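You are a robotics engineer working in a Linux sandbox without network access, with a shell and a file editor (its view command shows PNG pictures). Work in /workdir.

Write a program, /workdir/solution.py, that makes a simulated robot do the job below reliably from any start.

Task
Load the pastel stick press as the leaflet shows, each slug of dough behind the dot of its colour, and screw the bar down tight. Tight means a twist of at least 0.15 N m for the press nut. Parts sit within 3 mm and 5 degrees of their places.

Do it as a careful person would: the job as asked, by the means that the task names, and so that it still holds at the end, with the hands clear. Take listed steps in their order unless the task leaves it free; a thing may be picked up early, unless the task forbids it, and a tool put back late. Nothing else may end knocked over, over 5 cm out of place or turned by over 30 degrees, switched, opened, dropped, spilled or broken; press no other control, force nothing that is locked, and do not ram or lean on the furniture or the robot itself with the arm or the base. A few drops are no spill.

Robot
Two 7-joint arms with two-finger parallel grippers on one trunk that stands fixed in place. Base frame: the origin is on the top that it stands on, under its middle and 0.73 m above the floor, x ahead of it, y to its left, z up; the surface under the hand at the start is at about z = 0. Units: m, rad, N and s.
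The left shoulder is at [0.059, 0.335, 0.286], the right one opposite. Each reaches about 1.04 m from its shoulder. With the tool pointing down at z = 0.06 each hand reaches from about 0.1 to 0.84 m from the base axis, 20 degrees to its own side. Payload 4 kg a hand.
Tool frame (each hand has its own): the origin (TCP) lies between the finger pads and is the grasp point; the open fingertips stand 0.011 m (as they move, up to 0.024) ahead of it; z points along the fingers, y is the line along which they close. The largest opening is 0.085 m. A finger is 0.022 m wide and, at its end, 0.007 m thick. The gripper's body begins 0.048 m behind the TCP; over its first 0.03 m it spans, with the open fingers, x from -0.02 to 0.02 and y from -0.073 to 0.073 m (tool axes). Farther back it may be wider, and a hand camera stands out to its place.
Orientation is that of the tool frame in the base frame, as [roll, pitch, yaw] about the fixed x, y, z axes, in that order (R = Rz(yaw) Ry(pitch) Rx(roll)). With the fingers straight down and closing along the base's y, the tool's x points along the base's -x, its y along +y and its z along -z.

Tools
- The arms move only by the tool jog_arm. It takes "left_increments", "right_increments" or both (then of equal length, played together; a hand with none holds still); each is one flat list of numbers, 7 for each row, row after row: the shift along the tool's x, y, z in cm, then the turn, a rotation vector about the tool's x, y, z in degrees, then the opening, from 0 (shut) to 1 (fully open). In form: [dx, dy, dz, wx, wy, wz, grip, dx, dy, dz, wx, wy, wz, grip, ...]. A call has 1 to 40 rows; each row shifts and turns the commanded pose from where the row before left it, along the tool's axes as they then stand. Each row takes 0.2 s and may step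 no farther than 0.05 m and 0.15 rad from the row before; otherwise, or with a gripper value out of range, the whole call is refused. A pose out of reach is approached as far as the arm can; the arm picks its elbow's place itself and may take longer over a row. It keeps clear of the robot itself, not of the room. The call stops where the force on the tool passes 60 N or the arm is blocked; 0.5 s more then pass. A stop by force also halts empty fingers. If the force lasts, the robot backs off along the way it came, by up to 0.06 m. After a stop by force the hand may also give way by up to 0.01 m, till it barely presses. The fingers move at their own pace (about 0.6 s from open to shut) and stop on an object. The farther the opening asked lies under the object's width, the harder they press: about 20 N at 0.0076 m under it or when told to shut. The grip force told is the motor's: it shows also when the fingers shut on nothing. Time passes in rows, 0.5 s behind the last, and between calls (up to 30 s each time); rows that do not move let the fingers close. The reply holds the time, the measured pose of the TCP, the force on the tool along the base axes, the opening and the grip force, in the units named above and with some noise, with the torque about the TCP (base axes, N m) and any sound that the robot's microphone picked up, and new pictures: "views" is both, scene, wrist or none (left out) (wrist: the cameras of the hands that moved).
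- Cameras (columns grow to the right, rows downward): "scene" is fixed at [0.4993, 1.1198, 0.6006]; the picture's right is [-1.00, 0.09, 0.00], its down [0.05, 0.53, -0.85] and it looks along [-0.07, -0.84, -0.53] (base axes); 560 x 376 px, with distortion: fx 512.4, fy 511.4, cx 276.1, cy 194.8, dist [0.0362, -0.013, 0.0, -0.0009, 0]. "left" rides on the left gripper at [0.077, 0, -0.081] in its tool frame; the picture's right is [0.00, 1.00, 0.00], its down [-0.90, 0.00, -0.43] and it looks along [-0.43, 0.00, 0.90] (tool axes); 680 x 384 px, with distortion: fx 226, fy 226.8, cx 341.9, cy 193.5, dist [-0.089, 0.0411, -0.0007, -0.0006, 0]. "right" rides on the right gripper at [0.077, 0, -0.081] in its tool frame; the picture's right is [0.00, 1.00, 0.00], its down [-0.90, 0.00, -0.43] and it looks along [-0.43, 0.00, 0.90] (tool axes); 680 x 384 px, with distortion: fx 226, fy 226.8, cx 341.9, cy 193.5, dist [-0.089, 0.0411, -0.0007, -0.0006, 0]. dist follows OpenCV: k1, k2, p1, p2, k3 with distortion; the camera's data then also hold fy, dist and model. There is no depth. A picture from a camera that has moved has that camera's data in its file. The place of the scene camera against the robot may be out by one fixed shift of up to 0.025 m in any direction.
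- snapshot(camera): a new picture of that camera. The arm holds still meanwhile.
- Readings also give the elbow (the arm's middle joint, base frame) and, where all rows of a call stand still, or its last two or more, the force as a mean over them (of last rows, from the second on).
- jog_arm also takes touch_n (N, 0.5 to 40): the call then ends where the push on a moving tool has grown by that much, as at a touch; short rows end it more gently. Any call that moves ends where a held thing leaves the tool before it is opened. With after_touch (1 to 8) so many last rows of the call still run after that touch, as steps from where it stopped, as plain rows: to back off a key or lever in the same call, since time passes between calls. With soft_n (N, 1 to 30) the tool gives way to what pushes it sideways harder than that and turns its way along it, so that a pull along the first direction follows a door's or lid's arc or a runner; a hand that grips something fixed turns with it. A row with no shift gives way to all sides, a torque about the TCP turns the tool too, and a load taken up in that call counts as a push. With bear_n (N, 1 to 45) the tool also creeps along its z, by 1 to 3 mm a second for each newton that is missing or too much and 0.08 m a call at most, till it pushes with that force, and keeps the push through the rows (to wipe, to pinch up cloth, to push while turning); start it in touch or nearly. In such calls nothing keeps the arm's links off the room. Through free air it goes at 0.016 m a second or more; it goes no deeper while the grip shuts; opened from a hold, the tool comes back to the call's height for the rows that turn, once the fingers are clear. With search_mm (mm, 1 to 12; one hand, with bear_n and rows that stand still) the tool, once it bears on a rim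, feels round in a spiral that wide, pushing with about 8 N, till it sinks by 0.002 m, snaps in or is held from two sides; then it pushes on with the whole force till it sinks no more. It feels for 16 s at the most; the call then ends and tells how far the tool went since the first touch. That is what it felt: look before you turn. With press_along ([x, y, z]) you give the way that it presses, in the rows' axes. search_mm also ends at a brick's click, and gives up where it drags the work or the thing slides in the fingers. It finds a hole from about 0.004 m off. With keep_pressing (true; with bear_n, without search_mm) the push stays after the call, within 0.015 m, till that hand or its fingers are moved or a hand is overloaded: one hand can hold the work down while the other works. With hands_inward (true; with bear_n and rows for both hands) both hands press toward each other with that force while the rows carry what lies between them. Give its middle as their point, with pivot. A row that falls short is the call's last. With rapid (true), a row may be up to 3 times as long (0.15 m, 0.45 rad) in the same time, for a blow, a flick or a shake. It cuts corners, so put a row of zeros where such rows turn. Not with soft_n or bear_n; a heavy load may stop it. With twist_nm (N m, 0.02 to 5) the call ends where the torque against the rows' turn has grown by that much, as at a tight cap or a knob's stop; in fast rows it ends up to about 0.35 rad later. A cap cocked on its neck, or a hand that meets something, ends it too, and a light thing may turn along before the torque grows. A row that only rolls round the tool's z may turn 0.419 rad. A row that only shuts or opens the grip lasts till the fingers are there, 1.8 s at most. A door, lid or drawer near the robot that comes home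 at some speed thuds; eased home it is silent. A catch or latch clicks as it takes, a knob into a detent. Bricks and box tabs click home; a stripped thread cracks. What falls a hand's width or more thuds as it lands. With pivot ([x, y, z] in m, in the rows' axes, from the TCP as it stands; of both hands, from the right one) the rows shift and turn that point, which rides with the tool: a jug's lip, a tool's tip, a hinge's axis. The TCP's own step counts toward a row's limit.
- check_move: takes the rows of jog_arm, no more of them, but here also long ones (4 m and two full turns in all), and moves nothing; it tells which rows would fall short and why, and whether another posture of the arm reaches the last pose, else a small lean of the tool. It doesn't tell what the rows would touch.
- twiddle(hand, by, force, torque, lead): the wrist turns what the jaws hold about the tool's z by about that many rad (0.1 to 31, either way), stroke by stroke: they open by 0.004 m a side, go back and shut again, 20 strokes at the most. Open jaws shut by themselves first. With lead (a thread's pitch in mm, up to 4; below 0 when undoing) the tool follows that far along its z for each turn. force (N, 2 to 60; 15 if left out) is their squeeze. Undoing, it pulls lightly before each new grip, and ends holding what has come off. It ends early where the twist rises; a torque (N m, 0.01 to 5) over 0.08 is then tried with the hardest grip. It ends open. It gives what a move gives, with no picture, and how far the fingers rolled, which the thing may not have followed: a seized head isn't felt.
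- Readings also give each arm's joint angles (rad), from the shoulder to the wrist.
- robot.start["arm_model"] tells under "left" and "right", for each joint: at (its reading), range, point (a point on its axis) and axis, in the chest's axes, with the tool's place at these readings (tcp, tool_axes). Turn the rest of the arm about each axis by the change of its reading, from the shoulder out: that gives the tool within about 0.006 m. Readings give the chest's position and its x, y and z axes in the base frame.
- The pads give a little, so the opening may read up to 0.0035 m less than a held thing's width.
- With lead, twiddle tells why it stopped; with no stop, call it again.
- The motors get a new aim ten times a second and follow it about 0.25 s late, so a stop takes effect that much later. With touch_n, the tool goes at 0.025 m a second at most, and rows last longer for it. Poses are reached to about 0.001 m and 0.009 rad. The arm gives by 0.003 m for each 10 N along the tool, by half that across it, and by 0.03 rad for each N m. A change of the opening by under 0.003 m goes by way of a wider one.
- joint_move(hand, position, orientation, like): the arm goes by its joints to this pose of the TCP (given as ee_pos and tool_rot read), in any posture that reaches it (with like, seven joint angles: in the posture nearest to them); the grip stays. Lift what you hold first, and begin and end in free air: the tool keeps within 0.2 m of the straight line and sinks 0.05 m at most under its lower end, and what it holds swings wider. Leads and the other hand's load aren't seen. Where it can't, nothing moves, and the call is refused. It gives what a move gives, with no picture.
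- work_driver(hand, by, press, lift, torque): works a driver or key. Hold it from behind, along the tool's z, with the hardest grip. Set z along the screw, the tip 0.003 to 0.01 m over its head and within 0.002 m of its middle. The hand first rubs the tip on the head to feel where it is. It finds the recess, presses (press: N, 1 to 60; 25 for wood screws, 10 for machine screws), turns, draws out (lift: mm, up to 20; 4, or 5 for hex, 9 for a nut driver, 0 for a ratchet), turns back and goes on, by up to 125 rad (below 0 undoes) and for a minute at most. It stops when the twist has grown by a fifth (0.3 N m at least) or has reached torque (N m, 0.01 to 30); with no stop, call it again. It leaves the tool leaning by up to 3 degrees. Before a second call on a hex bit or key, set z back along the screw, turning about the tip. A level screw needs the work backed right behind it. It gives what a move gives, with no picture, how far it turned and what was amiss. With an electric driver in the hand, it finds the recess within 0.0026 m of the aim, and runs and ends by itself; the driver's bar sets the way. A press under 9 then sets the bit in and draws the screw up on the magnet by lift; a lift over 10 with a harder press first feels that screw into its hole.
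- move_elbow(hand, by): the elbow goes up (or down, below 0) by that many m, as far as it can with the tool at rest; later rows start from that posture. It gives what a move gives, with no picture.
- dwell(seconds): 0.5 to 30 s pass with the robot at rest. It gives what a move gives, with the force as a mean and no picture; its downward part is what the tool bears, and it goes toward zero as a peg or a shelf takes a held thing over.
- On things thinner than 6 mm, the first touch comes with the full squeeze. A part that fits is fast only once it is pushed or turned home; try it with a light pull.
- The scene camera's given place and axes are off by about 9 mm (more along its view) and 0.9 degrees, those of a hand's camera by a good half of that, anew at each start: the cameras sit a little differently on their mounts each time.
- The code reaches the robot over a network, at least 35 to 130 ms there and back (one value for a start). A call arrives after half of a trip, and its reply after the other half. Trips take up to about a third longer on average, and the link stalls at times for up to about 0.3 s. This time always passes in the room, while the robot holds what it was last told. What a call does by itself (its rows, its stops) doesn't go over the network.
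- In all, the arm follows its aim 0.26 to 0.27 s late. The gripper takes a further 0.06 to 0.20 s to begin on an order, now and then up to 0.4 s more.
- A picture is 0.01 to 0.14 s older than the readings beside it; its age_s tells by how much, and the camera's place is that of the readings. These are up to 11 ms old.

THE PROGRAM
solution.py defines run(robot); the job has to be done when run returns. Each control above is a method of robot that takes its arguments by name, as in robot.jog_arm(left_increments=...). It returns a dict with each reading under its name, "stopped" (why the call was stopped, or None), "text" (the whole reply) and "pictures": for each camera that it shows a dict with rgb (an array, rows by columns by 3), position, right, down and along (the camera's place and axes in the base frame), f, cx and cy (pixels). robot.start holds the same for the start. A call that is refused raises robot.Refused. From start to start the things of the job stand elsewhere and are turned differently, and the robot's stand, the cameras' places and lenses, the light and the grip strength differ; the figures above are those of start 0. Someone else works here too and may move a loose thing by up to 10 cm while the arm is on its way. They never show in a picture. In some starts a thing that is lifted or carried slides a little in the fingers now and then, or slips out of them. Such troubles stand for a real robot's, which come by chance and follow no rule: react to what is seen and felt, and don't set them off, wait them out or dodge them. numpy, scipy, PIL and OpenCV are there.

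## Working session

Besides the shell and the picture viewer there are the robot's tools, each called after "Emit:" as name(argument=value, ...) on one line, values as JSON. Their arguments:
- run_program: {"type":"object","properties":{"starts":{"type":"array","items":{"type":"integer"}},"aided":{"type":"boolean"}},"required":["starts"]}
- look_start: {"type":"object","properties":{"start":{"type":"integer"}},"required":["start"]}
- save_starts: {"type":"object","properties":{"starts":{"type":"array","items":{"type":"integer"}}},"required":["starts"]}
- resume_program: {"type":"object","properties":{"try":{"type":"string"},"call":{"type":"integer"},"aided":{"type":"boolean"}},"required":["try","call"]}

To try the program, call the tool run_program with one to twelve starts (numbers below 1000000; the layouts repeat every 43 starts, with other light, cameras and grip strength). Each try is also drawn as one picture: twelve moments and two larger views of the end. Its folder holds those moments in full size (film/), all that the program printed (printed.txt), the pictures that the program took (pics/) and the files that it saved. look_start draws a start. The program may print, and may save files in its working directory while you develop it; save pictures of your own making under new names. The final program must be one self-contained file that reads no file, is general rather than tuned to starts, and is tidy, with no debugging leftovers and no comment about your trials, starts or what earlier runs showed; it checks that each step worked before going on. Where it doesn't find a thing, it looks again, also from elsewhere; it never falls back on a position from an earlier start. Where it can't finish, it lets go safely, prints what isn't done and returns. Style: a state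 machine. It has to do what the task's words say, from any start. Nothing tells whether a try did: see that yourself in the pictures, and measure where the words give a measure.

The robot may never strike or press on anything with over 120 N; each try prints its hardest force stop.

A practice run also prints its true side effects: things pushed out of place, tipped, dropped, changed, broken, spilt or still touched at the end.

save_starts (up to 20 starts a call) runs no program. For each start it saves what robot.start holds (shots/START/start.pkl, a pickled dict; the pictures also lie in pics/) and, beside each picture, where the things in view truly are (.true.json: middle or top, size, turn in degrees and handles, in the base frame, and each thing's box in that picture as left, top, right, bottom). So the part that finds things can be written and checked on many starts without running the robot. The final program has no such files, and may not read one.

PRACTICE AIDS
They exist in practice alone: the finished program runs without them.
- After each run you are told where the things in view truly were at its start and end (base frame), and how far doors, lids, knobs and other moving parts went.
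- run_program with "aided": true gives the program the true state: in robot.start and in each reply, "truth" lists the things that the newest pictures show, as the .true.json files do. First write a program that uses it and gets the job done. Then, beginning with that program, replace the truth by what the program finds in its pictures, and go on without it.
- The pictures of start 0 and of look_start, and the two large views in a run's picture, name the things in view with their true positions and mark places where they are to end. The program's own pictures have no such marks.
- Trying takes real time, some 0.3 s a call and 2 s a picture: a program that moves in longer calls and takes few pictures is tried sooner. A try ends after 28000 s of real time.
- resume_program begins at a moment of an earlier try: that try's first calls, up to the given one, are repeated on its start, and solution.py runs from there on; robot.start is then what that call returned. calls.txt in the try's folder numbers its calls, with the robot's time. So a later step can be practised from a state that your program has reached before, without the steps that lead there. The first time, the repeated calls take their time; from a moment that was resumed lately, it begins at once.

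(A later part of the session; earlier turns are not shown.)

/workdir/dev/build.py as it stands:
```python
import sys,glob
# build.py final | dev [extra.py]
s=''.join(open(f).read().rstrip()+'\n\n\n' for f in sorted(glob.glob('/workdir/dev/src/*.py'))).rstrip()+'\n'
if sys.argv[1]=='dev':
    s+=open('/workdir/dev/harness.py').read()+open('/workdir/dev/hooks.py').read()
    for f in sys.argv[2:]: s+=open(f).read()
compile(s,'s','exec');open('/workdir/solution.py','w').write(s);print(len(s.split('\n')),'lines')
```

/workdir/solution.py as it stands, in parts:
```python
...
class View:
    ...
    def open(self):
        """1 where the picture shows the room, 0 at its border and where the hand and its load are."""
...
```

```bash
cd /workdir; cat dev/src/25_plan.py
```

```text
# ---------------------------------------------------------------- planning

BITES = {TUBE: 24.0, PLATE: 8.0, RAMMER: 17.0, BAR: 11.5, NUT: 11.0, **dict.fromkeys(SLUGS, 14.0)}    # fingers' overlap
PITCHES = vec(0, -12, 12, -24, 24, -35, 35, -45, 45, -56, 56) * DEG
SPINS = np.arange(0, 360, 15) * DEG
ROLLS = np.arange(-2.2, 2.3, 0.2)      # of the wrist while it turns a nut
STEEPEST = -0.5                        # the fingers point down by at least this much
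AMPLE = 30.0                           # more clearance than this is not worked out


@dataclass
class Plan:
    """How one part is to be picked up and where it is to be put."""
    arm: Arm
    grasp: Pose
    load: Thing        # the part in the tool frame
    width: float
    opening: float
    cost: float
    goal: Pose = None  # of the part
    staged: bool = False               # whether the goal is on the bench
    doubted: bool = False              # whether the part has been measured twice


def cheapest(plans):
    return min(filter(None, plans), key=lambda plan: plan.cost, default=None)


class Planner:
    """Chooses grasps, ways and viewpoints that are in reach and clear of all that is known."""

    def __init__(self, bench, arms):
        self.bench, self.arms = bench, arms
        self.shunned = []              # arms and poses that have given trouble
        self.used_eyes = []

    def clearance(self, arm, poses, gap, load=None, ignore=(), alone=False):
        """For each pose, how far the arm and its load keep from all else; alone leaves out the other arm."""
        centres, radii = arm.balls(poses, gap, load)
        radii = np.broadcast_to(radii, centres.shape[:2])
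        room = (self.leeway() - self.bench.overhang(centres)).min(-1)
        room[:, -12:] = np.inf
        room[centres[..., 2] < radii + 0.5] = 0
        for thing in self.bench.besides(*ignore) + self.bench.fixtures:
            near = norm(centres - thing.middle) < thing.shape.extent + radii + AMPLE
            near[:, -12:] &= thing.shape is not PEDESTAL
            room[near] = np.minimum(room[near], thing.distance(centres[near]))
        for other in () if alone else set(self.arms) - {arm}:
            (places,), sizes = other.balls([other.aim], other.gap)
            bulky = radii > 15
            apart = norm(centres[bulky][:, None] - places) - sizes - 25
            room[bulky] = np.minimum(room[bulky], apart.min(1))
        return np.minimum((room - radii).min(1), AMPLE)

    def leeway(self):
        """How far a hand may pass beyond each side of the bench; it keeps off the side behind the leaflet."""
        sides = heading(bearing(self.bench.frame.axes[:, 0]) + np.arange(4) * PI / 2)
        for leaflet in self.bench.every(LEAFLET):
            return np.where(sides @ leaflet.axis < -0.6, -15.0, 160.0)
        return np.full(4, 130.0)

    def dislike(self, arm, pose):
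        return sum(6 + 12 * (bad.angle_to(pose) < 0.45) for user, bad in self.shunned if user is arm and norm(bad.at - pose.at) < 65)

    # -- grasps

    @staticmethod
    def end_holds(part, pitch):
        """Holds on the part's upper end, with the fingers at this pitch to its axis: spot, axes, width and cost."""
        shape = part.shape
        depth = BITES[shape] - 8
        for end, height in ((np.eye(3), shape.height - depth), (turn(vec(PI, 0, 0)), depth)):
            frame = part.pose.axes @ end
            if frame[2, 2] < (0.5 if shape.headed and height == depth else -0.4):
                continue
            if not shape.round:
                yield from ((part.pose.outer(vec(x, 0, height)), frame @ tool_axes(spin, pitch), shape.width, abs(x) / 10)
                            for spin in (0, PI) for x in range(-45, 46, 15))
                continue
            frame = frame @ yawed(bearing(frame[2]))
            height = max(height, 7.0)
            yield from ((part.pose.outer(UP * height), frame @ tool_axes(spin, pitch), 2 * shape.radius(height), 0)
                        for spin in SPINS)

    @staticmethod
    def body_holds(part, pitch):
        """Holds from above on a toppled part: across it, or on both its ends."""
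        shape = part.shape
        side = unit(np.cross(UP, part.axis))
        frame = np.array([part.axis, side, np.cross(part.axis, side)]).T
        for flip in (0, PI):
            for share in (0.2, 0.5, 0.85) if not shape.headed else (0.3, 0.7, 0.85):
                height = share * shape.height
                yield part.pose.outer(UP * height), frame @ tool_axes(flip, pitch), 2 * shape.radius(height), 4 * abs(share - 0.5)
            for off in (0, -6, 6):
                yield part.middle + off * side, frame @ tool_axes(flip + PI / 2, pitch), shape.height, 6 + abs(off) / 2

    def grasps(self, arm, part, holds):
        """Those of the holds that this arm can take, the easiest first."""
        shape, plans = part.shape, []
        for spot, axes, width, cost in holds:
            grasp = Pose(spot - (fingertip(width) - 8) * axes[:, 2], axes)
            corners = grasp.outer(np.array([(a, b * (width / 2 + 11), fingertip(width)) for a in (-11, 11) for b in (-1, 1)]))
            floor = np.minimum(self.bench.ground(corners), spot[2] - 5) if shape.round else 0.0
            lift = max(0.0, np.max(floor + 2 - corners[:, 2]))
            grasp = grasp.shifted(UP * lift)
            if lift < 9 and axes[2, 2] < STEEPEST and arm.reaches(grasp) and arm.reaches(grasp.shifted(UP * 100)):
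                held = grasp.inverse() @ part.pose
                if not shape.headed and held.axes[2, 2] > 0:
                    held = held @ Pose(UP * shape.height, turn(vec(PI, 0, 0)))
                cost += lift / 2 + self.dislike(arm, grasp) + self.strain(arm, grasp) + 0.8 * arm.aim.angle_to(grasp)
                plans.append(Plan(arm, grasp, Thing(shape, held), width, width, cost))
        options = []
        for width in {plan.width for plan in plans}:
            alike = [plan for plan in plans if plan.width == width]
            for spare in (12.0, 7.0, 3.5):
                rooms = self.clearance(arm, [plan.grasp for plan in alike], width + 2 * spare, ignore=[part], alone=True)
                options += [replace(plan, opening=width + 2 * spare, cost=plan.cost + 30 / min(room, spare))
                            for plan, room in zip(alike, rooms) if room > 1]
        return sorted(options, key=lambda plan: plan.cost)

    @staticmethod
    def strain(arm, pose):
        """Grows as a pose nears the limits of the arm."""
        span, joints = norm(arm.wrist(pose) - arm.shoulder), np.abs(arm.posture(pose))
        return max(0, span - 690, 290 - span) / 8 + 8 * max(0, joints[6] - 2.4) + 2 * joints[4]

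    def puttings(self, plan, goal, part):
        """The plan completed with each turn of the goal in which the hand can put its load there."""
        arm, options = plan.arm, []
        for spin in SPINS if plan.load.shape.round else (0, PI):
            turned = Pose(goal.at, yawed(spin) @ goal.axes)
            pose = turned @ plan.load.pose.inverse()
            if pose.axes[2, 2] < STEEPEST and arm.reaches(pose) and arm.reaches(Pose(at_height(pose.at, 185), pose.axes)):
                cost = self.dislike(arm, pose) + self.strain(arm, pose) + 0.2 * abs(arm.posture(pose)[6] - arm.posture(plan.grasp)[6])
                cost += 2 * abs(pose.axes[:, 1] @ self.bench.base.pose.axes[:, 0])       # fingers beside the row of studs
                if turned.axes[2, 2] < 0.2:
                    cost += self.regrasp_cost(turned)
                options.append((turned, pose, cost))
        rooms = self.clearance(arm, [pose for _, pose, _ in options], plan.width + 10, None, [part], True) if options else []
        return [replace(plan, goal=turned, cost=plan.cost + cost + 30 / min(room, 10))
                for (turned, _, cost), room in zip(options, rooms) if room > 1]

    def regrasp_cost(self, pose):
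        """How awkward it would be for the working arm to come at the top end of a part that lies so."""
        out, axis = at_height(pose.at - self.arms[0].shoulder, 0), pose.axes[:, 2]
        return 15 * norm(np.cross(unit(out), axis)) + max(abs(norm(out + 230 * axis) - 520) - 120, 0) / 5

    def transfer(self, part, holds, goals):
        """The best plan to take the part by one of holds(part, pitch) and bring it to one of goals(plan), or None."""
        best = None
        for rank, arm in enumerate(self.arms):
            for pitch in PITCHES:
                toll = 35 * rank + abs(pitch) / DEG / 5
                if best and best.cost < toll + 6:
                    break
                for plan in self.grasps(arm, part, holds(part, pitch))[:1 if part.upright else 4]:
                    plan.cost += toll
                    options = [option for goal in goals(plan) for option in self.puttings(plan, goal, part)]
                    best = cheapest([best, *options])
        return best

    def free_spots(self, near):
        """A few clear places on the bench, in easy reach of the working arm."""
        spots = self.bench.spots(near, 1000, 20)
        span = norm((spots - self.arms[0].shoulder)[:, :2])
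        merit = 40 + np.minimum(self.bench.room(spots + UP * 8), 80) - norm(spots - near) / 20
        merit *= (span > 290) & (span < 620) & (self.bench.overhang(spots).max(-1) < -70) & (norm(spots) > 200)
        return spots[peaks(spots, merit, 4, 80)]

    @staticmethod
    def laid(plan, spot):
        """The pose in which the plan's load lies on its side at the spot, with the hand as upright as may be."""
        shape, axis = plan.load.shape, plan.load.axis
        tipped = 20 * DEG * (shape is NUT)             # a nut would roll: it is let fall on its hub
        up = unit(-UP + axis[2] * axis) * np.cos(tipped) + axis * np.sin(tipped)
        axes = TOOL_DOWN @ turn(turn_between(up, -UP)) @ plan.load.pose.axes
        return Pose(spot + UP * (shape.width / 2 + 4 + 25 * tipped) - axes @ shape.middle, axes)

    def plan(self, part, step):
        """Straight onto the press where that is possible; else to a place on the bench that brings it nearer."""
        if part.upright or not part.shape.round:
            plan = self.transfer(part, self.end_holds, lambda _: [self.bench.base.pose @ level_pose(step.x, 0, step.release)])
            if plan or not part.shape.round:
                return plan
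        spots = self.free_spots(part.middle)
        plan = self.transfer(part, self.end_holds, lambda _: [level_pose(*spot[:2], 3) for spot in spots])
        if not part.upright and (not plan or plan.cost > 40):
            holds = self.end_holds if part.axis[2] < -0.8 else self.body_holds
            other = self.transfer(part, holds, lambda plan: [self.laid(plan, spot) for spot in spots])
            plan = cheapest([plan, other and replace(other, cost=other.cost + 25)])
        return plan and replace(plan, staged=True, cost=plan.cost + 30)

    def shelving(self, plan, part):
        """A plan to put the held part back on the bench, or None."""
        goals = [plan.grasp @ plan.load.pose]
        if part.shape.round:
            goals = [Pose(at_height(spot, plan.goal.at[2] if plan.staged else 3), plan.goal.axes)
                     for spot in self.free_spots(plan.arm.aim.at)]
        return cheapest(option for goal in goals for option in self.puttings(replace(plan, staged=True), goal, part))

    def stroke(self, nut, arms):
        """The arm with which to turn a nut, and the poses of its longest clear stroke, in the sense of screwing down."""
        options = []
        for rank, arm in enumerate(arms):
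            azimuth = bearing(nut.middle - arm.shoulder)
            for lean in vec(0, -1.5, 1.5, -3, 3, -4.5, 4.5):
                frame = Pose(nut.middle, turn(heading(azimuth + PI / 2) * lean * DEG))
                poses = [frame @ Pose(UP * (fingertip(NUT.width) - 3), tool_axes(azimuth + PI - roll)) for roll in ROLLS]
                runs, _ = ndimage.label(self.clearance(arm, poses, NUT.width + 12, None, self.bench.every(BAR, NUT), True) > 3)
                poses = [pose for pose, run in zip(poses, runs) if run == 1 + np.bincount(runs, minlength=2)[1:].argmax()]
                if len(poses) > 3 and REACH_MIN - 7 < norm(arm.wrist(poses[0]) - arm.shoulder) < REACH_MAX:
                    cost = 7 * abs(lean) + 30 * rank + 100 / len(poses) + self.dislike(arm, poses[0])
                    options.append((cost, arm, poses))
        if not options:
            raise Trouble("there is no room to turn the nut")
        return min(options, key=lambda option: option[0])[1:]

    # -- ways

    def route(self, arm, goal):
        """The lowest clear way from where the hand is to the goal; a load goes round things rather than over them."""
        start, ways = arm.aim, []
        gap = max(arm.gap, arm.opening)
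        tight = np.maximum(self.clearance(arm, [start, goal], gap, arm.load) - 1, 2)
        hanging = 25 if not arm.load else 25 + arm.load.shape.height - BITES[arm.load.shape]
        side = unit(np.cross(UP, goal.at - start.at))
        for height in hanging + vec(80, 100, 125, 152, 190, 240, 300, 360):
            ends = [Pose(at_height(pose.at, max(height, pose.at[2])), pose.axes) for pose in (start, goal)]
            direct = [ends[0], *arm.swing(*ends)]
            for bow in (0, 40, -40, 90, -90) if arm.load else (0,):
                bends = bow * np.sin(np.linspace(0, PI, len(direct)))
                way = [arm.drawn_in(pose.shifted(bend * side)) for pose, bend in zip(direct, bends)]
                if bow and not all(arm.reaches(pose) for pose in way[1:-1]):
                    continue
                gone = norm((np.array([pose.at for pose in way])[:, None] - [start.at, goal.at])[..., :2])
                rooms = self.clearance(arm, way, gap, arm.load)
                if np.all(rooms >= np.minimum(14, (tight + gone / 6).min(1))):
                    return way + [goal]
                ways.append((rooms.min(), way))
        room, way = max(ways, key=lambda option: option[0])
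        if room < min(2, self.clearance(arm, [start], gap, arm.load)[0] - 1):
            raise Trouble(f"the {arm.name} hand has no clear way")
        return way + [goal]

    def parking(self, arm, away_from):
        """A pose high over the bench, out of the way."""
        poses = [arm.folded(azimuth) for azimuth in np.arange(-100, 101, 10) * DEG]
        rooms = self.clearance(arm, poses, FULL_GAP, alone=True)
        return max(zip(poses, rooms), key=lambda option: norm(option[0].at - away_from) + 30 * option[1])[0]

    # -- viewpoints

    def circuit(self, arm, target):
        """Poses that show the target from all round."""
        facings = bearing(target - arm.shoulder) + vec(40, 135, 225, 320) * DEG
        return self.tour(arm, [pose for yaw in facings for pose in self.viewpoints(arm, target, tool_axes(yaw), [(0, 26)])])

    @staticmethod
    def tour(arm, poses):
        """The poses in an order that saves the arm some way."""
        tour, poses = [arm.aim], list(poses)
        while poses:
            here = arm.posture(tour[-1])
            tour.append(poses.pop(np.argmin([norm(arm.posture(pose) - here) for pose in poses])))
        return tour[1:]

    def stations(self, arm, spots, count, centre, within):
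        """Poses high over the bench and near centre that together show the spots best, away from those used before."""
        camera = arm.first_view
        poses = [Pose(at_height(arm.shoulder + radius * heading(azimuth), 325), tool_axes(azimuth + roll))
                 for radius in (290, 400, 510, 620) for azimuth in np.arange(-PI / 2, PI / 2, 90 / radius)
                 for roll in vec(35, 90, 180, 270, 325) * DEG]
        poses = [pose for pose in poses if norm((pose.at - centre)[:2]) < within]
        poses = [pose for pose, room in zip(poses, self.clearance(arm, poses, FULL_GAP))
                 if room > 15 and not self.dislike(arm, pose)]
        cameras = [camera.taken_from(pose) for pose in poses]
        covers, eyes = np.array([each.cover(spots) for each in cameras]), np.array([each.eye.at for each in cameras])
        fresh = np.prod([np.where(norm(eyes - eye) < 40, 0.7, 1) for eye in self.used_eyes], 0) * np.ones(len(poses))
        chosen, total = [], 1.0
        for _ in range(min(count, len(poses))):
            best = np.argmax(fresh * (covers / total ** 2).sum(1))
            chosen.append(poses[best])
            self.used_eyes.append(eyes[best])
            total = total + covers[best]
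            fresh *= np.minimum(norm(eyes - eyes[best]) / 150, 1)
        return self.tour(arm, chosen)

    def viewpoints(self, arm, target, axes, sights):
        """Poses with about these axes that show the target from close by, along each (sideways, forward) sight."""
        chosen = []
        for sideways, forward in sights:
            options = []
            for distance in (175, 215, 260, 320):
                for share in (1, 0.6, 0.25):
                    for pitch in (0, -0.3, 0.3, -0.6, 0.6):
                        leaning = axes @ turn(vec(0, pitch, 0))
                        sight = unit(vec(-np.tan(forward * DEG), np.tan(share * sideways * DEG), 1))
                        pose = Pose(target - leaning @ (CAMERA_MOUNT.at + distance * sight), leaning)
                        if pose.at[2] > 105 and leaning[2, 2] < -0.6 and arm.reaches(pose):
                            options.append((distance / 100 + 2 * (1 - share) + 2 * abs(pitch) + self.dislike(arm, pose), pose))
            poses = [pose for _, pose in sorted(options, key=lambda option: option[0])]
            rooms = self.clearance(arm, poses, arm.opening, arm.load) if poses else []
            chosen += [pose for pose, room in zip(poses, rooms) if room > 14][:1]
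        return chosen
```

```bash
cd /workdir; cat dev/src/19_bench.py dev/src/20_arm.py
```

```text
# ---------------------------------------------------------------- what is known of the bench

SURELY, CLEARLY, FAINTLY = 0.55, 0.43, 0.24        # scores at which a thing counts as seen
FLAT_STOCK = [([BASE], 1), ([LEAFLET], 1), (RACKS, 3), ([BAR], 1), ([PLATE], 1)]
ROUND_STOCK = [(slug, 1) for slug in SLUGS] + [(NUT, 2), (RAMMER, 5), (TUBE, 5)]


def ranked(things):
    return sorted(things, key=lambda thing: -thing.score)


class Bench:
    """The bench top and the things on it."""

    def __init__(self, shoulders):
        self.fixtures = [Thing(TRUNK, level_pose(0, 0))] + [Thing(PEDESTAL, level_pose(*at[:2])) for at in shoulders]
        self.frame = level_pose(0, 0)
        self.low, self.high = vec(-2000, -2000), vec(2000, 2000)
        self.things = []
        self.seated = {}               # for each step that is done, its part on the press
        self.phantoms = []             # places where a closer look showed nothing

    def every(self, *shapes):
        return [thing for thing in self.things if thing.shape in shapes]

    def loose(self, *shapes):
        return [thing for thing in self.every(*shapes) if thing not in self.seated.values()]

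    def besides(self, *things):
        return [thing for thing in self.things if thing not in things]

    @property
    def base(self):
        for base in self.every(BASE):
            return base
        raise Trouble("the press base is not in view")

    def overhang(self, points):
        """How far points lie beyond each of the bench's four sides."""
        local = self.frame.inner(points)[..., :2]
        return np.concatenate([local - self.high, self.low - local], -1)

    def trace_outline(self, views):
        """Finds the bench's sides, and gives the middle of the racks on it."""
        chart = Chart(views, vec(400, 0, 0), 2000, 5)
        labels, _ = ndimage.label(ndimage.binary_opening(likeness(chart.tones, "bench") > 0.5, iterations=2))
        top = ndimage.binary_fill_holes(np.isin(labels, np.flatnonzero(np.bincount(labels.ravel()) > 400)[1:]))
        if not top.any():
            raise Trouble("the bench is not in view")
        rim = ndimage.binary_dilation(top) & ~ndimage.binary_erosion(top)
        self.frame = level_pose(0, 0, 0, np.angle(np.sum((chart.grain[rim] @ (1, 1j)) ** 2)) / 4)
        local = self.frame.inner(chart.points[top])[:, :2]
        self.low, self.high = local.min(0), local.max(0)
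        wood = ndimage.binary_opening(likeness(chart.tones, "wood") > 0.5, iterations=2)
        wood &= self.overhang(chart.points).max(-1) < -20
        return chart.points[wood if wood.any() else top].mean(0)

    def spots(self, centre, size, step):
        """Points on the bench top in a square about centre, but for those behind the leaflet."""
        span = np.arange(-size / 2, size / 2 + 1, step)
        spots = (at_height(centre, 0) + np.stack(np.meshgrid(span, span, [0.0]), -1)).reshape(-1, 3)
        for leaflet in self.every(LEAFLET):
            along, _, before = leaflet.pose.inner(spots).T
            spots = spots[(before > 0) | (np.abs(along) > LEAFLET.length / 2)]
        return spots[self.overhang(spots).max(-1) < 10]

    def ground(self, points):
        """The height on which a thing would rest at each of the points."""
        heights = np.zeros(points.shape[:-1])
        for thing in self.every(BASE, PLATE, BAR, *RACKS):
            local = np.abs(thing.pose.inner(points))
            over = (local[..., 0] < thing.shape.length / 2) & (local[..., 1] < thing.shape.width / 2)
            heights = np.maximum(heights, over * (thing.pose.at[2] + thing.shape.solids[0, 6]))
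        return heights

    def room(self, points):
        """The distance from each point to the nearest thing; nothing off the bench."""
        nearest = np.min([thing.distance(points) for thing in self.things + self.fixtures], 0)
        return nearest * (self.overhang(points).max(-1) < 10)

    def resting_places(self, shape, centre, size, toppled):
        """Middles and axes with which a round part could rest in a square about centre."""
        spots = self.spots(centre, size, 3 + toppled + (not shape.clear))
        holes = np.reshape([hole for rack in self.every(*RACKS) for hole in rack.pose.outer(RACK_HOLES)
                            if np.abs(hole - centre)[:2].max() < size / 2 + 10 and shape is not NUT], (-1, 3))
        firm = spots[norm((spots[:, None] - holes)[..., :2]).min(1, initial=99) > 10]
        standing = np.vstack([firm + np.outer(self.ground(firm), UP), holes]) + UP * shape.height / 2
        middles, axes = [], []
        for axis in (UP, -UP)[:1 + shape.headed]:
            middles.append(standing)
            axes.append(np.tile(axis, (len(standing), 1)))
        along, slopes = np.linspace(-0.49, 0.49, 7)[:, None] * shape.height, vec(0, -1, 1, -2, 2, -3, 3, -4, 4) / 8
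        for direction in heading(np.arange(0, 360 if shape.headed else 180, 18) * DEG) if toppled else ():
            props = self.ground(spots + along[..., None] * direction) + shape.radius(along + shape.height / 2)
            heights = np.array([(props - slope * along).max(0) for slope in slopes])
            middles.append(spots + np.outer(heights.min(0), UP))
            axes.append(unit(direction + np.outer(slopes[heights.argmin(0)], UP)))
        return np.vstack(middles), np.vstack(axes)

    def shortlist(self, shape, middles, axes, views, count, brief):
        """Those of the places that are free and look most like the shape, with their scores."""
        scores = np.zeros(len(middles))
        for batch in np.array_split(np.arange(len(middles)), 1 + len(middles) // 4000):
            if len(batch := batch[self.room(middles[batch]) > 4]):
                scores[batch] = resemblance(shape, middles[batch], axes[batch], views, brief=brief) * self.credit(middles[batch])
        best = np.argsort(-scores)[:count]
        return middles[best], axes[best], scores[best]

    def round_candidates(self, shape, views, centre, size, toppled=False):
        """Round parts of this shape that show near centre and are not yet known, the likeliest first."""
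        middles, axes = self.resting_places(shape, centre, size, toppled)
        middles, axes, _ = self.shortlist(shape, middles, axes, views, 3000 + len(middles) // 20, True)
        middles, axes, scores = self.shortlist(shape, middles, axes, views, 2000, False)
        best = peaks(np.c_[middles, 25 * axes], scores, (3 + int(size / 120)) * (1 + (toppled or shape.headed)), 20)
        found = climb(shape, middles[best], axes[best], views, self.every(LEAFLET), toppled) if best else []
        for thing in found:
            thing.score *= self.credit(thing.middle)
        return ranked(thing for thing in found if self.has_room_for(thing))

    def credit(self, places):
        """Less than 1 where a closer look or a grasp has already shown nothing."""
        return 0.8 ** sum(norm(places - phantom) < 15 for phantom in self.phantoms)

    def discard(self, thing):
        self.things.remove(thing)
        self.phantoms.append(thing.middle)

    def has_room_for(self, thing):
        core = thing.balls[:, :3]
        return core[:, 2].min() > -4 and all(np.mean(other.distance(core) < 0) < 0.2 for other in self.things)

    def flat_candidates(self, shapes, views, chart, count):
        """Flat things of these like shapes that show on the chart and are not yet known, the likeliest first."""
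        found = []
        for guess in flat_guesses(shapes[0], chart, count):
            for shape in shapes:
                for yaw in (0, PI) if shape in RACKS else (0,):
                    thing = Thing(shape, guess.pose @ level_pose(0, 0, 0, yaw))
                    fit([thing], views, play=3 * LEVEL_PLAY, reach=6)
                    thing.score = outline_match(thing, views) * guess.score ** 0.3
                    found.append(thing)
        return ranked(found)

    def fallen_candidates(self, shape, views, centre, size):
        """Poses in which the plate or the bar may lie aslant: along lines in space that all views show in its colour."""
        spots = self.spots(centre, size, 6)
        points = np.vstack([spots + UP * z for z in range(6, 140, 8)])
        cloud, _, scores = self.shortlist(shape, points, points, views, 1500, True)
        found = []
        for middle, along in lines_through(cloud, scores ** 3, shape.length, 2):
            side = unit(np.cross(UP, along))
            for roll in np.arange(4) * PI / 4:
                axes = turn(along * roll) @ np.array([along, side, np.cross(along, side)]).T
                thing = Thing(shape, Pose(middle - axes @ shape.middle, axes))
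                for reach in (10, 6, 4):
                    fit([thing], views, self.seated.values(), FALLEN_PLAY, axes, reach=reach)
                thing.score = 0.85 * outline_match(thing, views, self.things)
                found.append(thing)
        return ranked(found)

    def adopt(self, candidates, count, least=FAINTLY):
        """Takes up to count of the best candidates as real, where no other thing is."""
        full = len(self.things) + count
        for thing in ranked(candidates):
            if len(self.things) < full and thing.score >= least and self.has_room_for(thing):
                self.things.append(thing)

    def take_stock(self, views, centre, size):
        """Looks in a square about centre for every thing that is not known."""
        chart = Chart(views, at_height(centre, 12), size, 3)
        for shapes, count in FLAT_STOCK:
            if missing := count - len(self.every(*shapes)):
                candidates = self.flat_candidates(shapes, views, chart, count + 2)
                if shapes[0] in (PLATE, BAR) and not any(thing.score > 0.6 for thing in candidates):
                    candidates += self.fallen_candidates(shapes[0], views, centre, size)
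                self.adopt(candidates, missing, 0.33)
        del chart
        for shape, count in ROUND_STOCK:
            candidates = []
            for toppled, least in ((False, SURELY), (True, FAINTLY)):
                if missing := count - len(self.every(shape)):
                    candidates += self.round_candidates(shape, views, centre, size, toppled)
                    self.adopt(candidates, missing, least)
        for nut in self.loose(NUT):
            if nut.axis[2] < -0.9:         # which side is up shows only from close by
                nut.pose = level_pose(*nut.middle - NUT.middle)

    def examine(self, shape, views, centre, size, toppled):
        """Like round_candidates, but for close views: each part is fitted, and its outline counts too."""
        found = self.round_candidates(shape, views, centre, size, toppled)
        for thing in found:
            if not shape.clear:
                fit([thing], views, self.things, LOOSE_PLAY if toppled else LEVEL_PLAY, reach=3)
                thing.score = np.sqrt(thing.score * max(outline_match(thing, views, self.things), 0))
        return ranked(thing for thing in found if self.has_room_for(thing))

    def sightings(self, thing, views):
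        """Where the views show a thing that is left out of the known ones: at its place, then ever farther off."""
        if thing.shape.round:
            if thing.upright:
                yield [other for other in self.examine(thing.shape, views, thing.middle, 32, False) if other.score > SURELY]
            yield self.examine(thing.shape, views, thing.middle, 32, False) + self.examine(thing.shape, views, thing.middle, 48, True)
            for toppled in (False, True):
                yield [other for other in self.examine(thing.shape, views, thing.middle, 240, toppled) if other.score > CLEARLY]
        else:
            yield self.fitted([copy(thing)], views)
            yield self.fitted(self.flat_candidates([thing.shape], views, Chart(views, at_height(thing.middle, 12), 520), 2), views)
            if thing.shape in (PLATE, BAR):
                yield self.fallen_candidates(thing.shape, views, thing.middle, 420)

    def fitted(self, things, views):
        for thing in things:
            level = thing.pose.at[2] == 0
            fit([thing], views, self.things, LEVEL_PLAY if level else LOOSE_PLAY)
            thing.score = 0.85 * outline_match(thing, views, self.things)
        return things

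    def refind(self, thing, views):
        """Measures a thing again, also if it has been moved. Gives whether it was seen."""
        self.things.remove(thing)
        found = []
        for more in self.sightings(thing, views):
            found = ranked(found + more)
            if found and found[0].score > CLEARLY:
                break
        self.things.append(thing)
        if not found or found[0].score < FAINTLY:
            return False
        for part in self.seated.values() if thing.shape is BASE else ():
            part.pose = found[0].pose @ thing.pose.inverse() @ part.pose
        thing.pose, thing.score = found[0].pose, max(found[0].score, thing.score)
        return True

    def calibrate(self, lens, views, centre):
        """Learns how a camera sits on its hand from the base, which must show in one place in all its views."""
        for base in flat_guesses(BASE, Chart(views, at_height(centre, DECK), 1100, 3), 4):
            lens.error = np.zeros(9)
            if [fit([base], views, lens=lens, reach=reach) for reach in (10, 8, 6, 4)][-1] > 0.6:
                self.things = [base]
                return
        lens.error = np.zeros(9)
        raise Trouble("the press base is not in view")

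    def shows(self, thing, views):
        """Whether the views show the thing just where it is thought to be."""
        least = 0.35 if thing.shape.clear else 0.42 if thing.shape.round else 0.6
        return outline_match(thing, views, self.things) > least

    def check_seat(self, step, views):
        """Notes and gives whether the views show the step's part in its place on the press."""
        self.things = self.besides(self.seated.pop(step, None))
        heights = np.linspace(NUT_SEAT, NUT_START, 3) if step.shape is NUT else [step.seat]
        parts = [Thing(step.shape, self.base.pose @ level_pose(step.x, 0, height)) for height in heights]
        for part in parts:
            if step.shape is NUT:
                fit([part], views, self.things, THREADED_PLAY)
            part.score = outline_match(part, views, self.things)
        part = ranked(parts)[0]
        if step.shape in SLUGS:
            top = part.pose.outer(patch(6, 6) + UP * step.shape.height)
            part.score = min(likeness(sample(view.tones, view.pixels(top)), step.shape.colour).mean()
                             + (view.cover(top).min() == 0) for view in views) * (part.score > 0.2)
        if part.score > (0.42 if step.shape is NUT else 0.3):
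            self.things.append(part)
            self.seated[step] = part
        return step in self.seated

# ---------------------------------------------------------------- the arms

UPPER_ARM, FOREARM, WRIST_TO_TCP = 421.0, 314.3, 309.5
REACH_MIN, REACH_MAX = 255.0, 724.0       # shoulder to wrist
SWING_RADIUS = 265.0                      # the wrist passes its own shoulder at least this far off
JOINT_ROOM = vec(2.0, 2.1, 1, 2.6, 1.25, 1.95, 2.8)       # how far each joint is let turn


class Arm:
    """One arm: its readings, the pose it was last told, and what it can reach."""

    def __init__(self, link, name):
        self.link, self.name = link, name
        model = link.robot.start["arm_model"][name]
        chest = vec(*link.robot.start["chest position"])
        self.shoulder = 1000 * (chest + vec(*model["point"][0][:2], model["point"][1][2]))
        self.mirror = -np.sign(model["axis"][0][2])
        self.aim = self.pose
        self.home = self.folded(bearing(self.aim.at - self.shoulder))
        self.opening = self.gap
        self.lens, self.calibrated = Lens(), False
        self.first_view = View(link.pictures[name], self.lens, self.pose, self.gap)
        self.load = None               # what the hand holds, in the tool frame

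    def reading(self, key):
        return self.link.readings[f"{self.name}_{key}"]

    @property
    def pose(self):
        return Pose(1000 * vec(*self.reading("ee_pos")),
                    Rotation.from_euler("xyz", self.reading("tool_rot")).as_matrix())

    @property
    def gap(self):
        return 1000 * self.reading("finger_gap")

    # -- reach

    @staticmethod
    def wrist(pose):
        return pose.at - WRIST_TO_TCP * pose.axes[:, 2]

    def elbow(self, pose):
        """Where the elbow is when it stands upright over the line to the wrist."""
        span = self.wrist(pose) - self.shoulder
        length = np.clip(norm(span), 150.0, UPPER_ARM + FOREARM - 0.1)
        along = (length ** 2 + UPPER_ARM ** 2 - FOREARM ** 2) / (2 * length)
        ahead = unit(span)
        return self.shoulder + along * ahead + np.sqrt(UPPER_ARM ** 2 - along ** 2) * unit(UP - ahead[2] * ahead)

    def posture(self, pose):
        """The joint angles that reach pose with the elbow upright."""
        wrist, elbow = self.wrist(pose), self.elbow(pose)
        azimuth = bearing(wrist - self.shoulder)
        upper, fore = (np.arctan2(v @ heading(azimuth), v[2]) for v in (elbow - self.shoulder, wrist - elbow))
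        fore = upper + (fore - upper) % (2 * PI)
        rest = (yawed(azimuth) @ turn(vec(0, fore, 0))).T @ pose.axes
        twist = wrap(np.arctan2(rest[1, 2], rest[0, 2]), PI)
        rest = yawed(-twist) @ rest
        bend = np.arctan2(rest[0, 2], rest[2, 2])
        roll = bearing((turn(vec(0, -bend, 0)) @ rest)[:, 0])
        m = self.mirror
        return vec(-m * azimuth, upper, 0, fore - upper, -m * twist, bend, m * wrap(roll - PI))

    def reaches(self, pose):
        if not REACH_MIN <= norm(self.wrist(pose) - self.shoulder) <= REACH_MAX:
            return False
        joints = np.abs(self.posture(pose))
        return bool(np.all(joints < JOINT_ROOM))

    def drawn_in(self, pose):
        """The pose, shifted level toward the shoulder and stood more upright as far as is needed to reach it."""
        for _ in range(50):
            span = self.wrist(pose) - self.shoulder
            inward = -heading(bearing(span))
            pose = pose.shifted(inward * max(0, norm(span[:2]) - np.sqrt(REACH_MAX ** 2 - span[2] ** 2)))
            if abs(self.posture(pose)[5]) < JOINT_ROOM[5]:
                break
            pose = Pose(pose.at + 3 * inward, turn(-0.04 * lean_and_yaw(pose.axes)[0]) @ pose.axes)
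        return pose

    def folded(self, azimuth):
        """A pose high up and close to the shoulder."""
        return Pose(at_height(self.shoulder + 200 * heading(azimuth), 420), tool_axes(azimuth + PI))

    def swing(self, start, end):
        """Poses from start to end that pass round the shoulder and keep off the last joint's stop."""
        ends = []
        for pose in (start, end):
            wrist = self.wrist(pose) - self.shoulder
            lean, yaw = lean_and_yaw(pose.axes)
            roll = -self.mirror * self.posture(pose)[6]
            facing = roll + wrap(yaw - bearing(wrist) - PI - roll)
            ends.append(np.r_[wrist, yawed(-bearing(wrist)) @ lean, facing, min(norm(wrist[:2]), SWING_RADIUS)])
        fine = []
        for share in np.linspace(0, 1, 3 + int(norm(end.at - start.at) / 15 + 8 * abs(ends[1][6] - ends[0][6])))[1:-1]:
            mix = ends[0] + share * (ends[1] - ends[0])
            azimuth = bearing(mix[:3])
            wrist = heading(azimuth) * max(norm(mix[:2]), mix[7]) + UP * mix[2]
            axes = yawed(azimuth) @ turn(mix[3:6]) @ tool_axes(mix[6] + PI)
            fine.append(Pose(self.shoulder + wrist + WRIST_TO_TCP * axes[:, 2], axes))
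        return fine + [end]

    def balls(self, poses, gap, load=None):
        """For each pose, the centres of balls that fill the arm, the hand and its load; and their radii."""
        hand = hand_balls(round(gap))
        hand = hand + np.outer(np.clip(-0.06 * hand[:, 2], 0, 8), (0, 0, 0, 1))
        hand = np.vstack([hand, load.balls]) if load else hand
        centres = [np.vstack([pose.outer(hand[:, :3]), np.linspace([self.wrist(pose), self.shoulder], self.elbow(pose), 7)[1:].reshape(-1, 3)])
                   for pose in poses]
        return np.array(centres), np.r_[hand[:, 3], np.full(12, 50.0)]

    # -- moves

    def rows(self, path):
        rows, last = [], self.aim
        for goal in path:
            for pose in straight(last, goal, 49.0, 0.148):
                step = last.inverse() @ pose
                grip = np.clip(self.opening / FULL_GAP, 0, 1)
                rows.append((pose, [*(step.at / 10), *(turn_of(step.axes) / DEG), grip]))
                last = pose
        return rows

    def increments(self, rows):
        return {f"{self.name}_increments": [float(value) for _, row in rows for value in row]}

    def follow(self, path, look=False, **options):
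        """Moves along the poses. Gives whether a touch ended the move; any other stop is a Trouble."""
        rows = self.rows(path)
        for first in range(0, len(rows), 40):
            batch = rows[first:first + 40]
            views = "wrist" if look and first + 40 >= len(rows) else "none"
            reply = self.link.call("jog_arm", views=views, **self.increments(batch), **options)
            fault = reply["stopped"] or next((text for key, text in reply.items() if "out of reach" in key), None)
            settled = len(batch) > 3 and norm(batch[-1][0].at - batch[-3][0].at) < 11
            self.aim = self.pose if fault or "soft_n" in options else batch[-1][0].toward(self.pose, 0.5 * settled)
            if fault and "as was asked" in fault:
                return True
            if fault:
                raise Trouble(f"the {self.name} arm stopped: {fault}")
        return False

    def move(self, pose, pace=44.0, ease=2.0, **options):
        return self.follow(paced(self.aim, [pose], pace, min(pace, ease)), **options)

    def can_move(self, pose):
        reply = self.link.call("check_move", **self.increments(self.rows([pose])))
        return not any("fall short" in key for key in reply)

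    def set_opening(self, gap):
        self.opening = gap
        self.follow([self.aim] * 2)

    def twiddle(self, angle, torque, lead):
        """Turns what is between the fingers. Gives how far, and whether the twist has risen to the torque."""
        reply = self.link.call("twiddle", hand=self.name, by=angle, force=15, torque=torque, lead=lead)
        self.aim = self.pose
        return abs(reply.get("fingers rolled", 0)), "rose to the torque" in (reply["stopped"] or "")

    def view(self):
        """The picture that came with the last move, or a new one."""
        if self.name not in self.link.pictures:
            self.follow([self.aim], look=True)
        return View(self.link.pictures[self.name], self.lens, self.pose, self.gap, copy(self.load))

    @property
    def askew(self):
        """Whether the elbow has wandered from upright."""
        return (norm(1000 * vec(*self.reading("elbow")) - self.elbow(self.aim)) > 90
                or np.abs(self.posture(self.aim) - self.reading("joint angles"))[4:].max() > 0.3)

    def repose(self, pose):
        """Goes to the pose by the joints, with the elbow upright; the hand must be in free air. Gives whether it could."""
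        with suppress(Trouble):
            self.link.call("joint_move", hand=self.name, position=list(pose.at / 1000), like=list(self.posture(pose)),
                           orientation=list(Rotation.from_matrix(pose.axes).as_euler("xyz")))
            self.aim = self.pose
            return True
        return False

    def straighten(self):
        """Brings the elbow back upright: where the hand is, or else a little way toward the folded pose."""
        folded = self.folded(bearing(self.wrist(self.aim) - self.shoulder))
        way = [self.aim, *self.swing(self.aim, folded)]
        return any(self.repose(pose) for pose in way[::1 + len(way) // 4] + [folded] if self.reaches(pose))


class Link:
    """The robot's controls, with the newest readings and pictures."""

    def __init__(self, robot):
        self.robot = robot
        self.readings = dict(robot.start)
        self.pictures = robot.start["pictures"]

    def call(self, control, **arguments):
        try:
            reply = getattr(self.robot, control)(**arguments)
        except self.robot.Refused as refusal:
            raise Trouble(f"{control} was refused: {refusal}") from refusal
        self.readings.update(reply)
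        self.pictures = reply.get("pictures", {})
        return reply
```

```bash
cd /workdir; cat dev/harness.py dev/hooks.py dev/show.sh; python3 dev/build.py dev; python3 -c "import ast;ast.parse(open('solution.py').read())"; du -sh runs; ls runs | tail -30
```

```text
# ======== development harness (not part of the final program)
import pickle as _pickle, time as _time, traceback as _tb
_LOG = open('log.txt', 'w')
def P(*a): print(*a, file=_LOG, flush=True)
class _Rec:
    def __init__(s, robot):
        s.r = robot; s.Refused = robot.Refused; s.start = robot.start; s.f = open('rec.pkl', 'wb'); s.n = 0; s.i = -1
        s.truth = robot.start.get('truth'); s.t0 = _time.time(); s.clock = 0
        s.save('start', {}, robot.start)
    def save(s, name, kw, r):
        s.i += 1
        if isinstance(r, dict):
            r = dict(r); r['pictures'] = {c: dict(p, rgb=cv2.imencode('.png', p['rgb'])[1]) for c, p in r.get('pictures', {}).items()}
        _pickle.dump((name, kw, r), s.f); s.f.flush()
        if s.f.tell() > 35e6: s.k = getattr(s, 'k', 0) + 1; s.f = open(f'rec{s.k}.pkl', 'wb')
    def __getattr__(s, name):
        if name == 'k': raise AttributeError
        def call(**kw):
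            try: r = getattr(s.r, name)(**kw)
            except s.Refused as e:
                s.save(name, kw, str(e)); P('REFUSED', name, e); raise
            s.n += 1; s.save(name, kw, r); s.truth = r.get('truth', s.truth); s.clock = r.get('clock', s.clock)
            odd = [l for l in r['text'].split('\n') if not l.startswith(('left_', 'right_', 'clock', 'chest', 'left joints', 'right joints', 'every row', 'truth')) and 'as was asked' not in l and l and l != 'taken']
            if odd: P(f'  [{s.n} {name}]', odd)
            return r
        return call
import sys as _sys
np.set_printoptions(suppress=True,linewidth=200,precision=1)
cv2.setNumThreads(1)
_G={}
def _true(thing,mid=None):
    mid=thing.middle if mid is None else mid;k=thing.shape.name.split()[-1]
    T=[t for t in _G['rec'].truth or [] if k in t['name']]
    if not T: return ''
    t=min(T,key=lambda t:norm(1000*vec(*t['centre'])-mid));return f"err{mid-1000*vec(*t['centre'])}"+(f" tilt{t['tilt']}" if t['tilt'] else '')
def _after(cls,name,f):
    g=getattr(cls,name)
    def h(s,*a,**k):
        r=g(s,*a,**k);f(s,r,*a,**k);return r
    setattr(cls,name,h)
def _state(name):
    g=getattr(Job,name)
    def h(s):
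        R=_G['rec'];P(f'[{R.n} {R.clock:.0f}s r{_time.time()-R.t0:.0f}] {name.upper()}',s.step.name if s.step and name!='choose' else '')
        try: r=g(s)
        except (Trouble,R.Refused) as e: P(f'!!! [{R.n}] {name} {s.step and s.step.name}:',e);raise
        if name=='survey':
            for t in s.bench.loose(BASE,LEAFLET,PLATE,BAR,*RACKS,*SLUGS,NUT,RAMMER,TUBE): P('    ',t.shape.name,t.middle,round(t.score,2),'' if t.upright else t.axis,_true(t))
            P('    lens',s.arm.lens.error,s.bench.low,s.bench.high)
        if name=='calibrate': P('    lens',s.arm.lens.error,_true(s.bench.base))
        if name=='locate' and s.plan: p=s.plan;P('   plan',p.arm.name,p.grasp.at,'pitch',round(np.arcsin(p.grasp.axes[2,0])/DEG),'open',p.opening,'cost',round(p.cost),'STAGED'*p.staged)
        if name=='pick' and s.arm.load: a=s.arm;P('   held gap',round(a.gap,1),a.load.pose.at,_true(a.load,a.pose.outer(a.load.middle)))
        return r
    setattr(Job,name,h)
for _s in State:
    if _s is not State.DONE: _state(_s.name.lower())
_after(Bench,'refind',lambda s,r,t,v,*a:P('   refind',t.shape.name,r,t.middle,round(t.score,2),_true(t)))
_after(Job,'align',lambda s,r,p:P('   aligned',_G['rec'].n,(s.arm.pose@s.arm.load.pose).at-p.at,'aim',s.arm.aim.at-s.arm.pose.at,_true(s.arm.load,s.arm.pose.outer(s.arm.load.middle))))
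_after(Arm,'move',lambda s,r,p,**k:'touch_n' in k and P('   touch',r,s.pose.at-p.at,'foot',s.load and round((s.pose@s.load.pose).at[2],1),'F',s.reading('force')))
_ALL=[BASE,PLATE,BAR,LEAFLET,*RACKS,TUBE,RAMMER,NUT,*SLUGS];_SN=open('snap.pkl','wb')
def _t(t): return t and (_ALL.index(t.shape),t.pose.at,t.pose.axes,t.score)
def _snap(tag,views,part=None):
    j=_G['job'];b=j.bench
    _pickle.dump(dict(tag=tag,step=j.step and j.step.name,views=[(getattr(v,'n',None),_t(v.load)) for v in views],arm=j.arm.name,lens=j.arm.lens.error,things=[_t(t) for t in b.things],seated=[t in b.seated.values() for t in b.things],part=_t(part),index=b.things.index(part) if part in b.things else None,load=_t(j.arm.load),outline=(b.frame.axes,b.low,b.high)),_SN);_SN.flush()
def _before(cls,name,f):
    g=getattr(cls,name)
    def h(s,*a,**k):
        f(s,*a,**k);return g(s,*a,**k)
    setattr(cls,name,h)
_after(Arm,'view',lambda s,r:setattr(r,'n',_G['rec'].i))
_after(View,'renewed',lambda s,r:setattr(r,'n',s.n))
_before(Bench,'refind',lambda s,t,v,*a:_snap('refind',v,t))
_before(Bench,'shows',lambda s,t,v:_snap('moved',v,t))
_before(Bench,'check_seat',lambda s,st,v:_snap('sits',v,Thing(st.shape,s.base.pose@level_pose(st.x,0,st.seat))))
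_before(Bench,'take_stock',lambda s,v,*a:_snap('stock',v))
_before(Bench,'examine',lambda s,sh,v,c,size,t:size==60 and _snap('examine',v,Thing(sh,Pose(c-sh.middle,np.eye(3)))))
_after(Bench,'examine',lambda s,r,sh,v,c,size,t:size==60 and P('   examine',c,len(v),[(x.middle,x.axis,round(x.score,2),_true(x)) for x in r[:1]]))
_after(Bench,'shows',lambda s,r,t,v:r or P('   DOUBT',round(outline_match(t,v,s.things),2),_true(t)))
_after(Bench,'check_seat',lambda s,r,st,v,h=None:P('   seat',st.name,len(v),r and round(s.seated[st].score,2),r and st.shape is NUT and s.base.pose.inner(s.seated[st].pose.at)))
_after(Arm,'twiddle',lambda s,r,*a:P('   twiddle',a,r,s.pose.at,s.reading('joint angles')))
def run(robot):
    _G['rec']=R=_Rec(robot)
    try: _G['job']=Job(R);_G['job'].run()
    except Exception: P(_tb.format_exc());print(_tb.format_exc()[-600:])
    P('END',R.n,R.clock,round(_time.time()-R.t0))
#!/bin/sh
# show.sh run [from] [to] : condensed log
grep -v '^     \|^    lens\|refind press base True\|aligned\|touch False\|CHOOSE\|refind rack\|^   refind rammer True\|slug True\|seat tube . 4\|RECOVER\|VERIFY' runs/$1/log.txt | sed 's/array//g;s/np.float64//g' | cut -c1-190 | sed -n "${2:-1},${3:-9999}p"
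2132 lines
4.3G	runs
020_start10
020_start3
020_start7
021_start0
021_start10
021_start18
021_start24
021_start25
021_start3
021_start5
021_start7
022_start1
022_start24
022_start36
022_start4
022_start5
022_start6
022_start7
022_start8
023_start12
023_start14
023_start17
023_start19
023_start21
023_start22
023_start23
023_start26
023_start27
023_start28
023_start9
```

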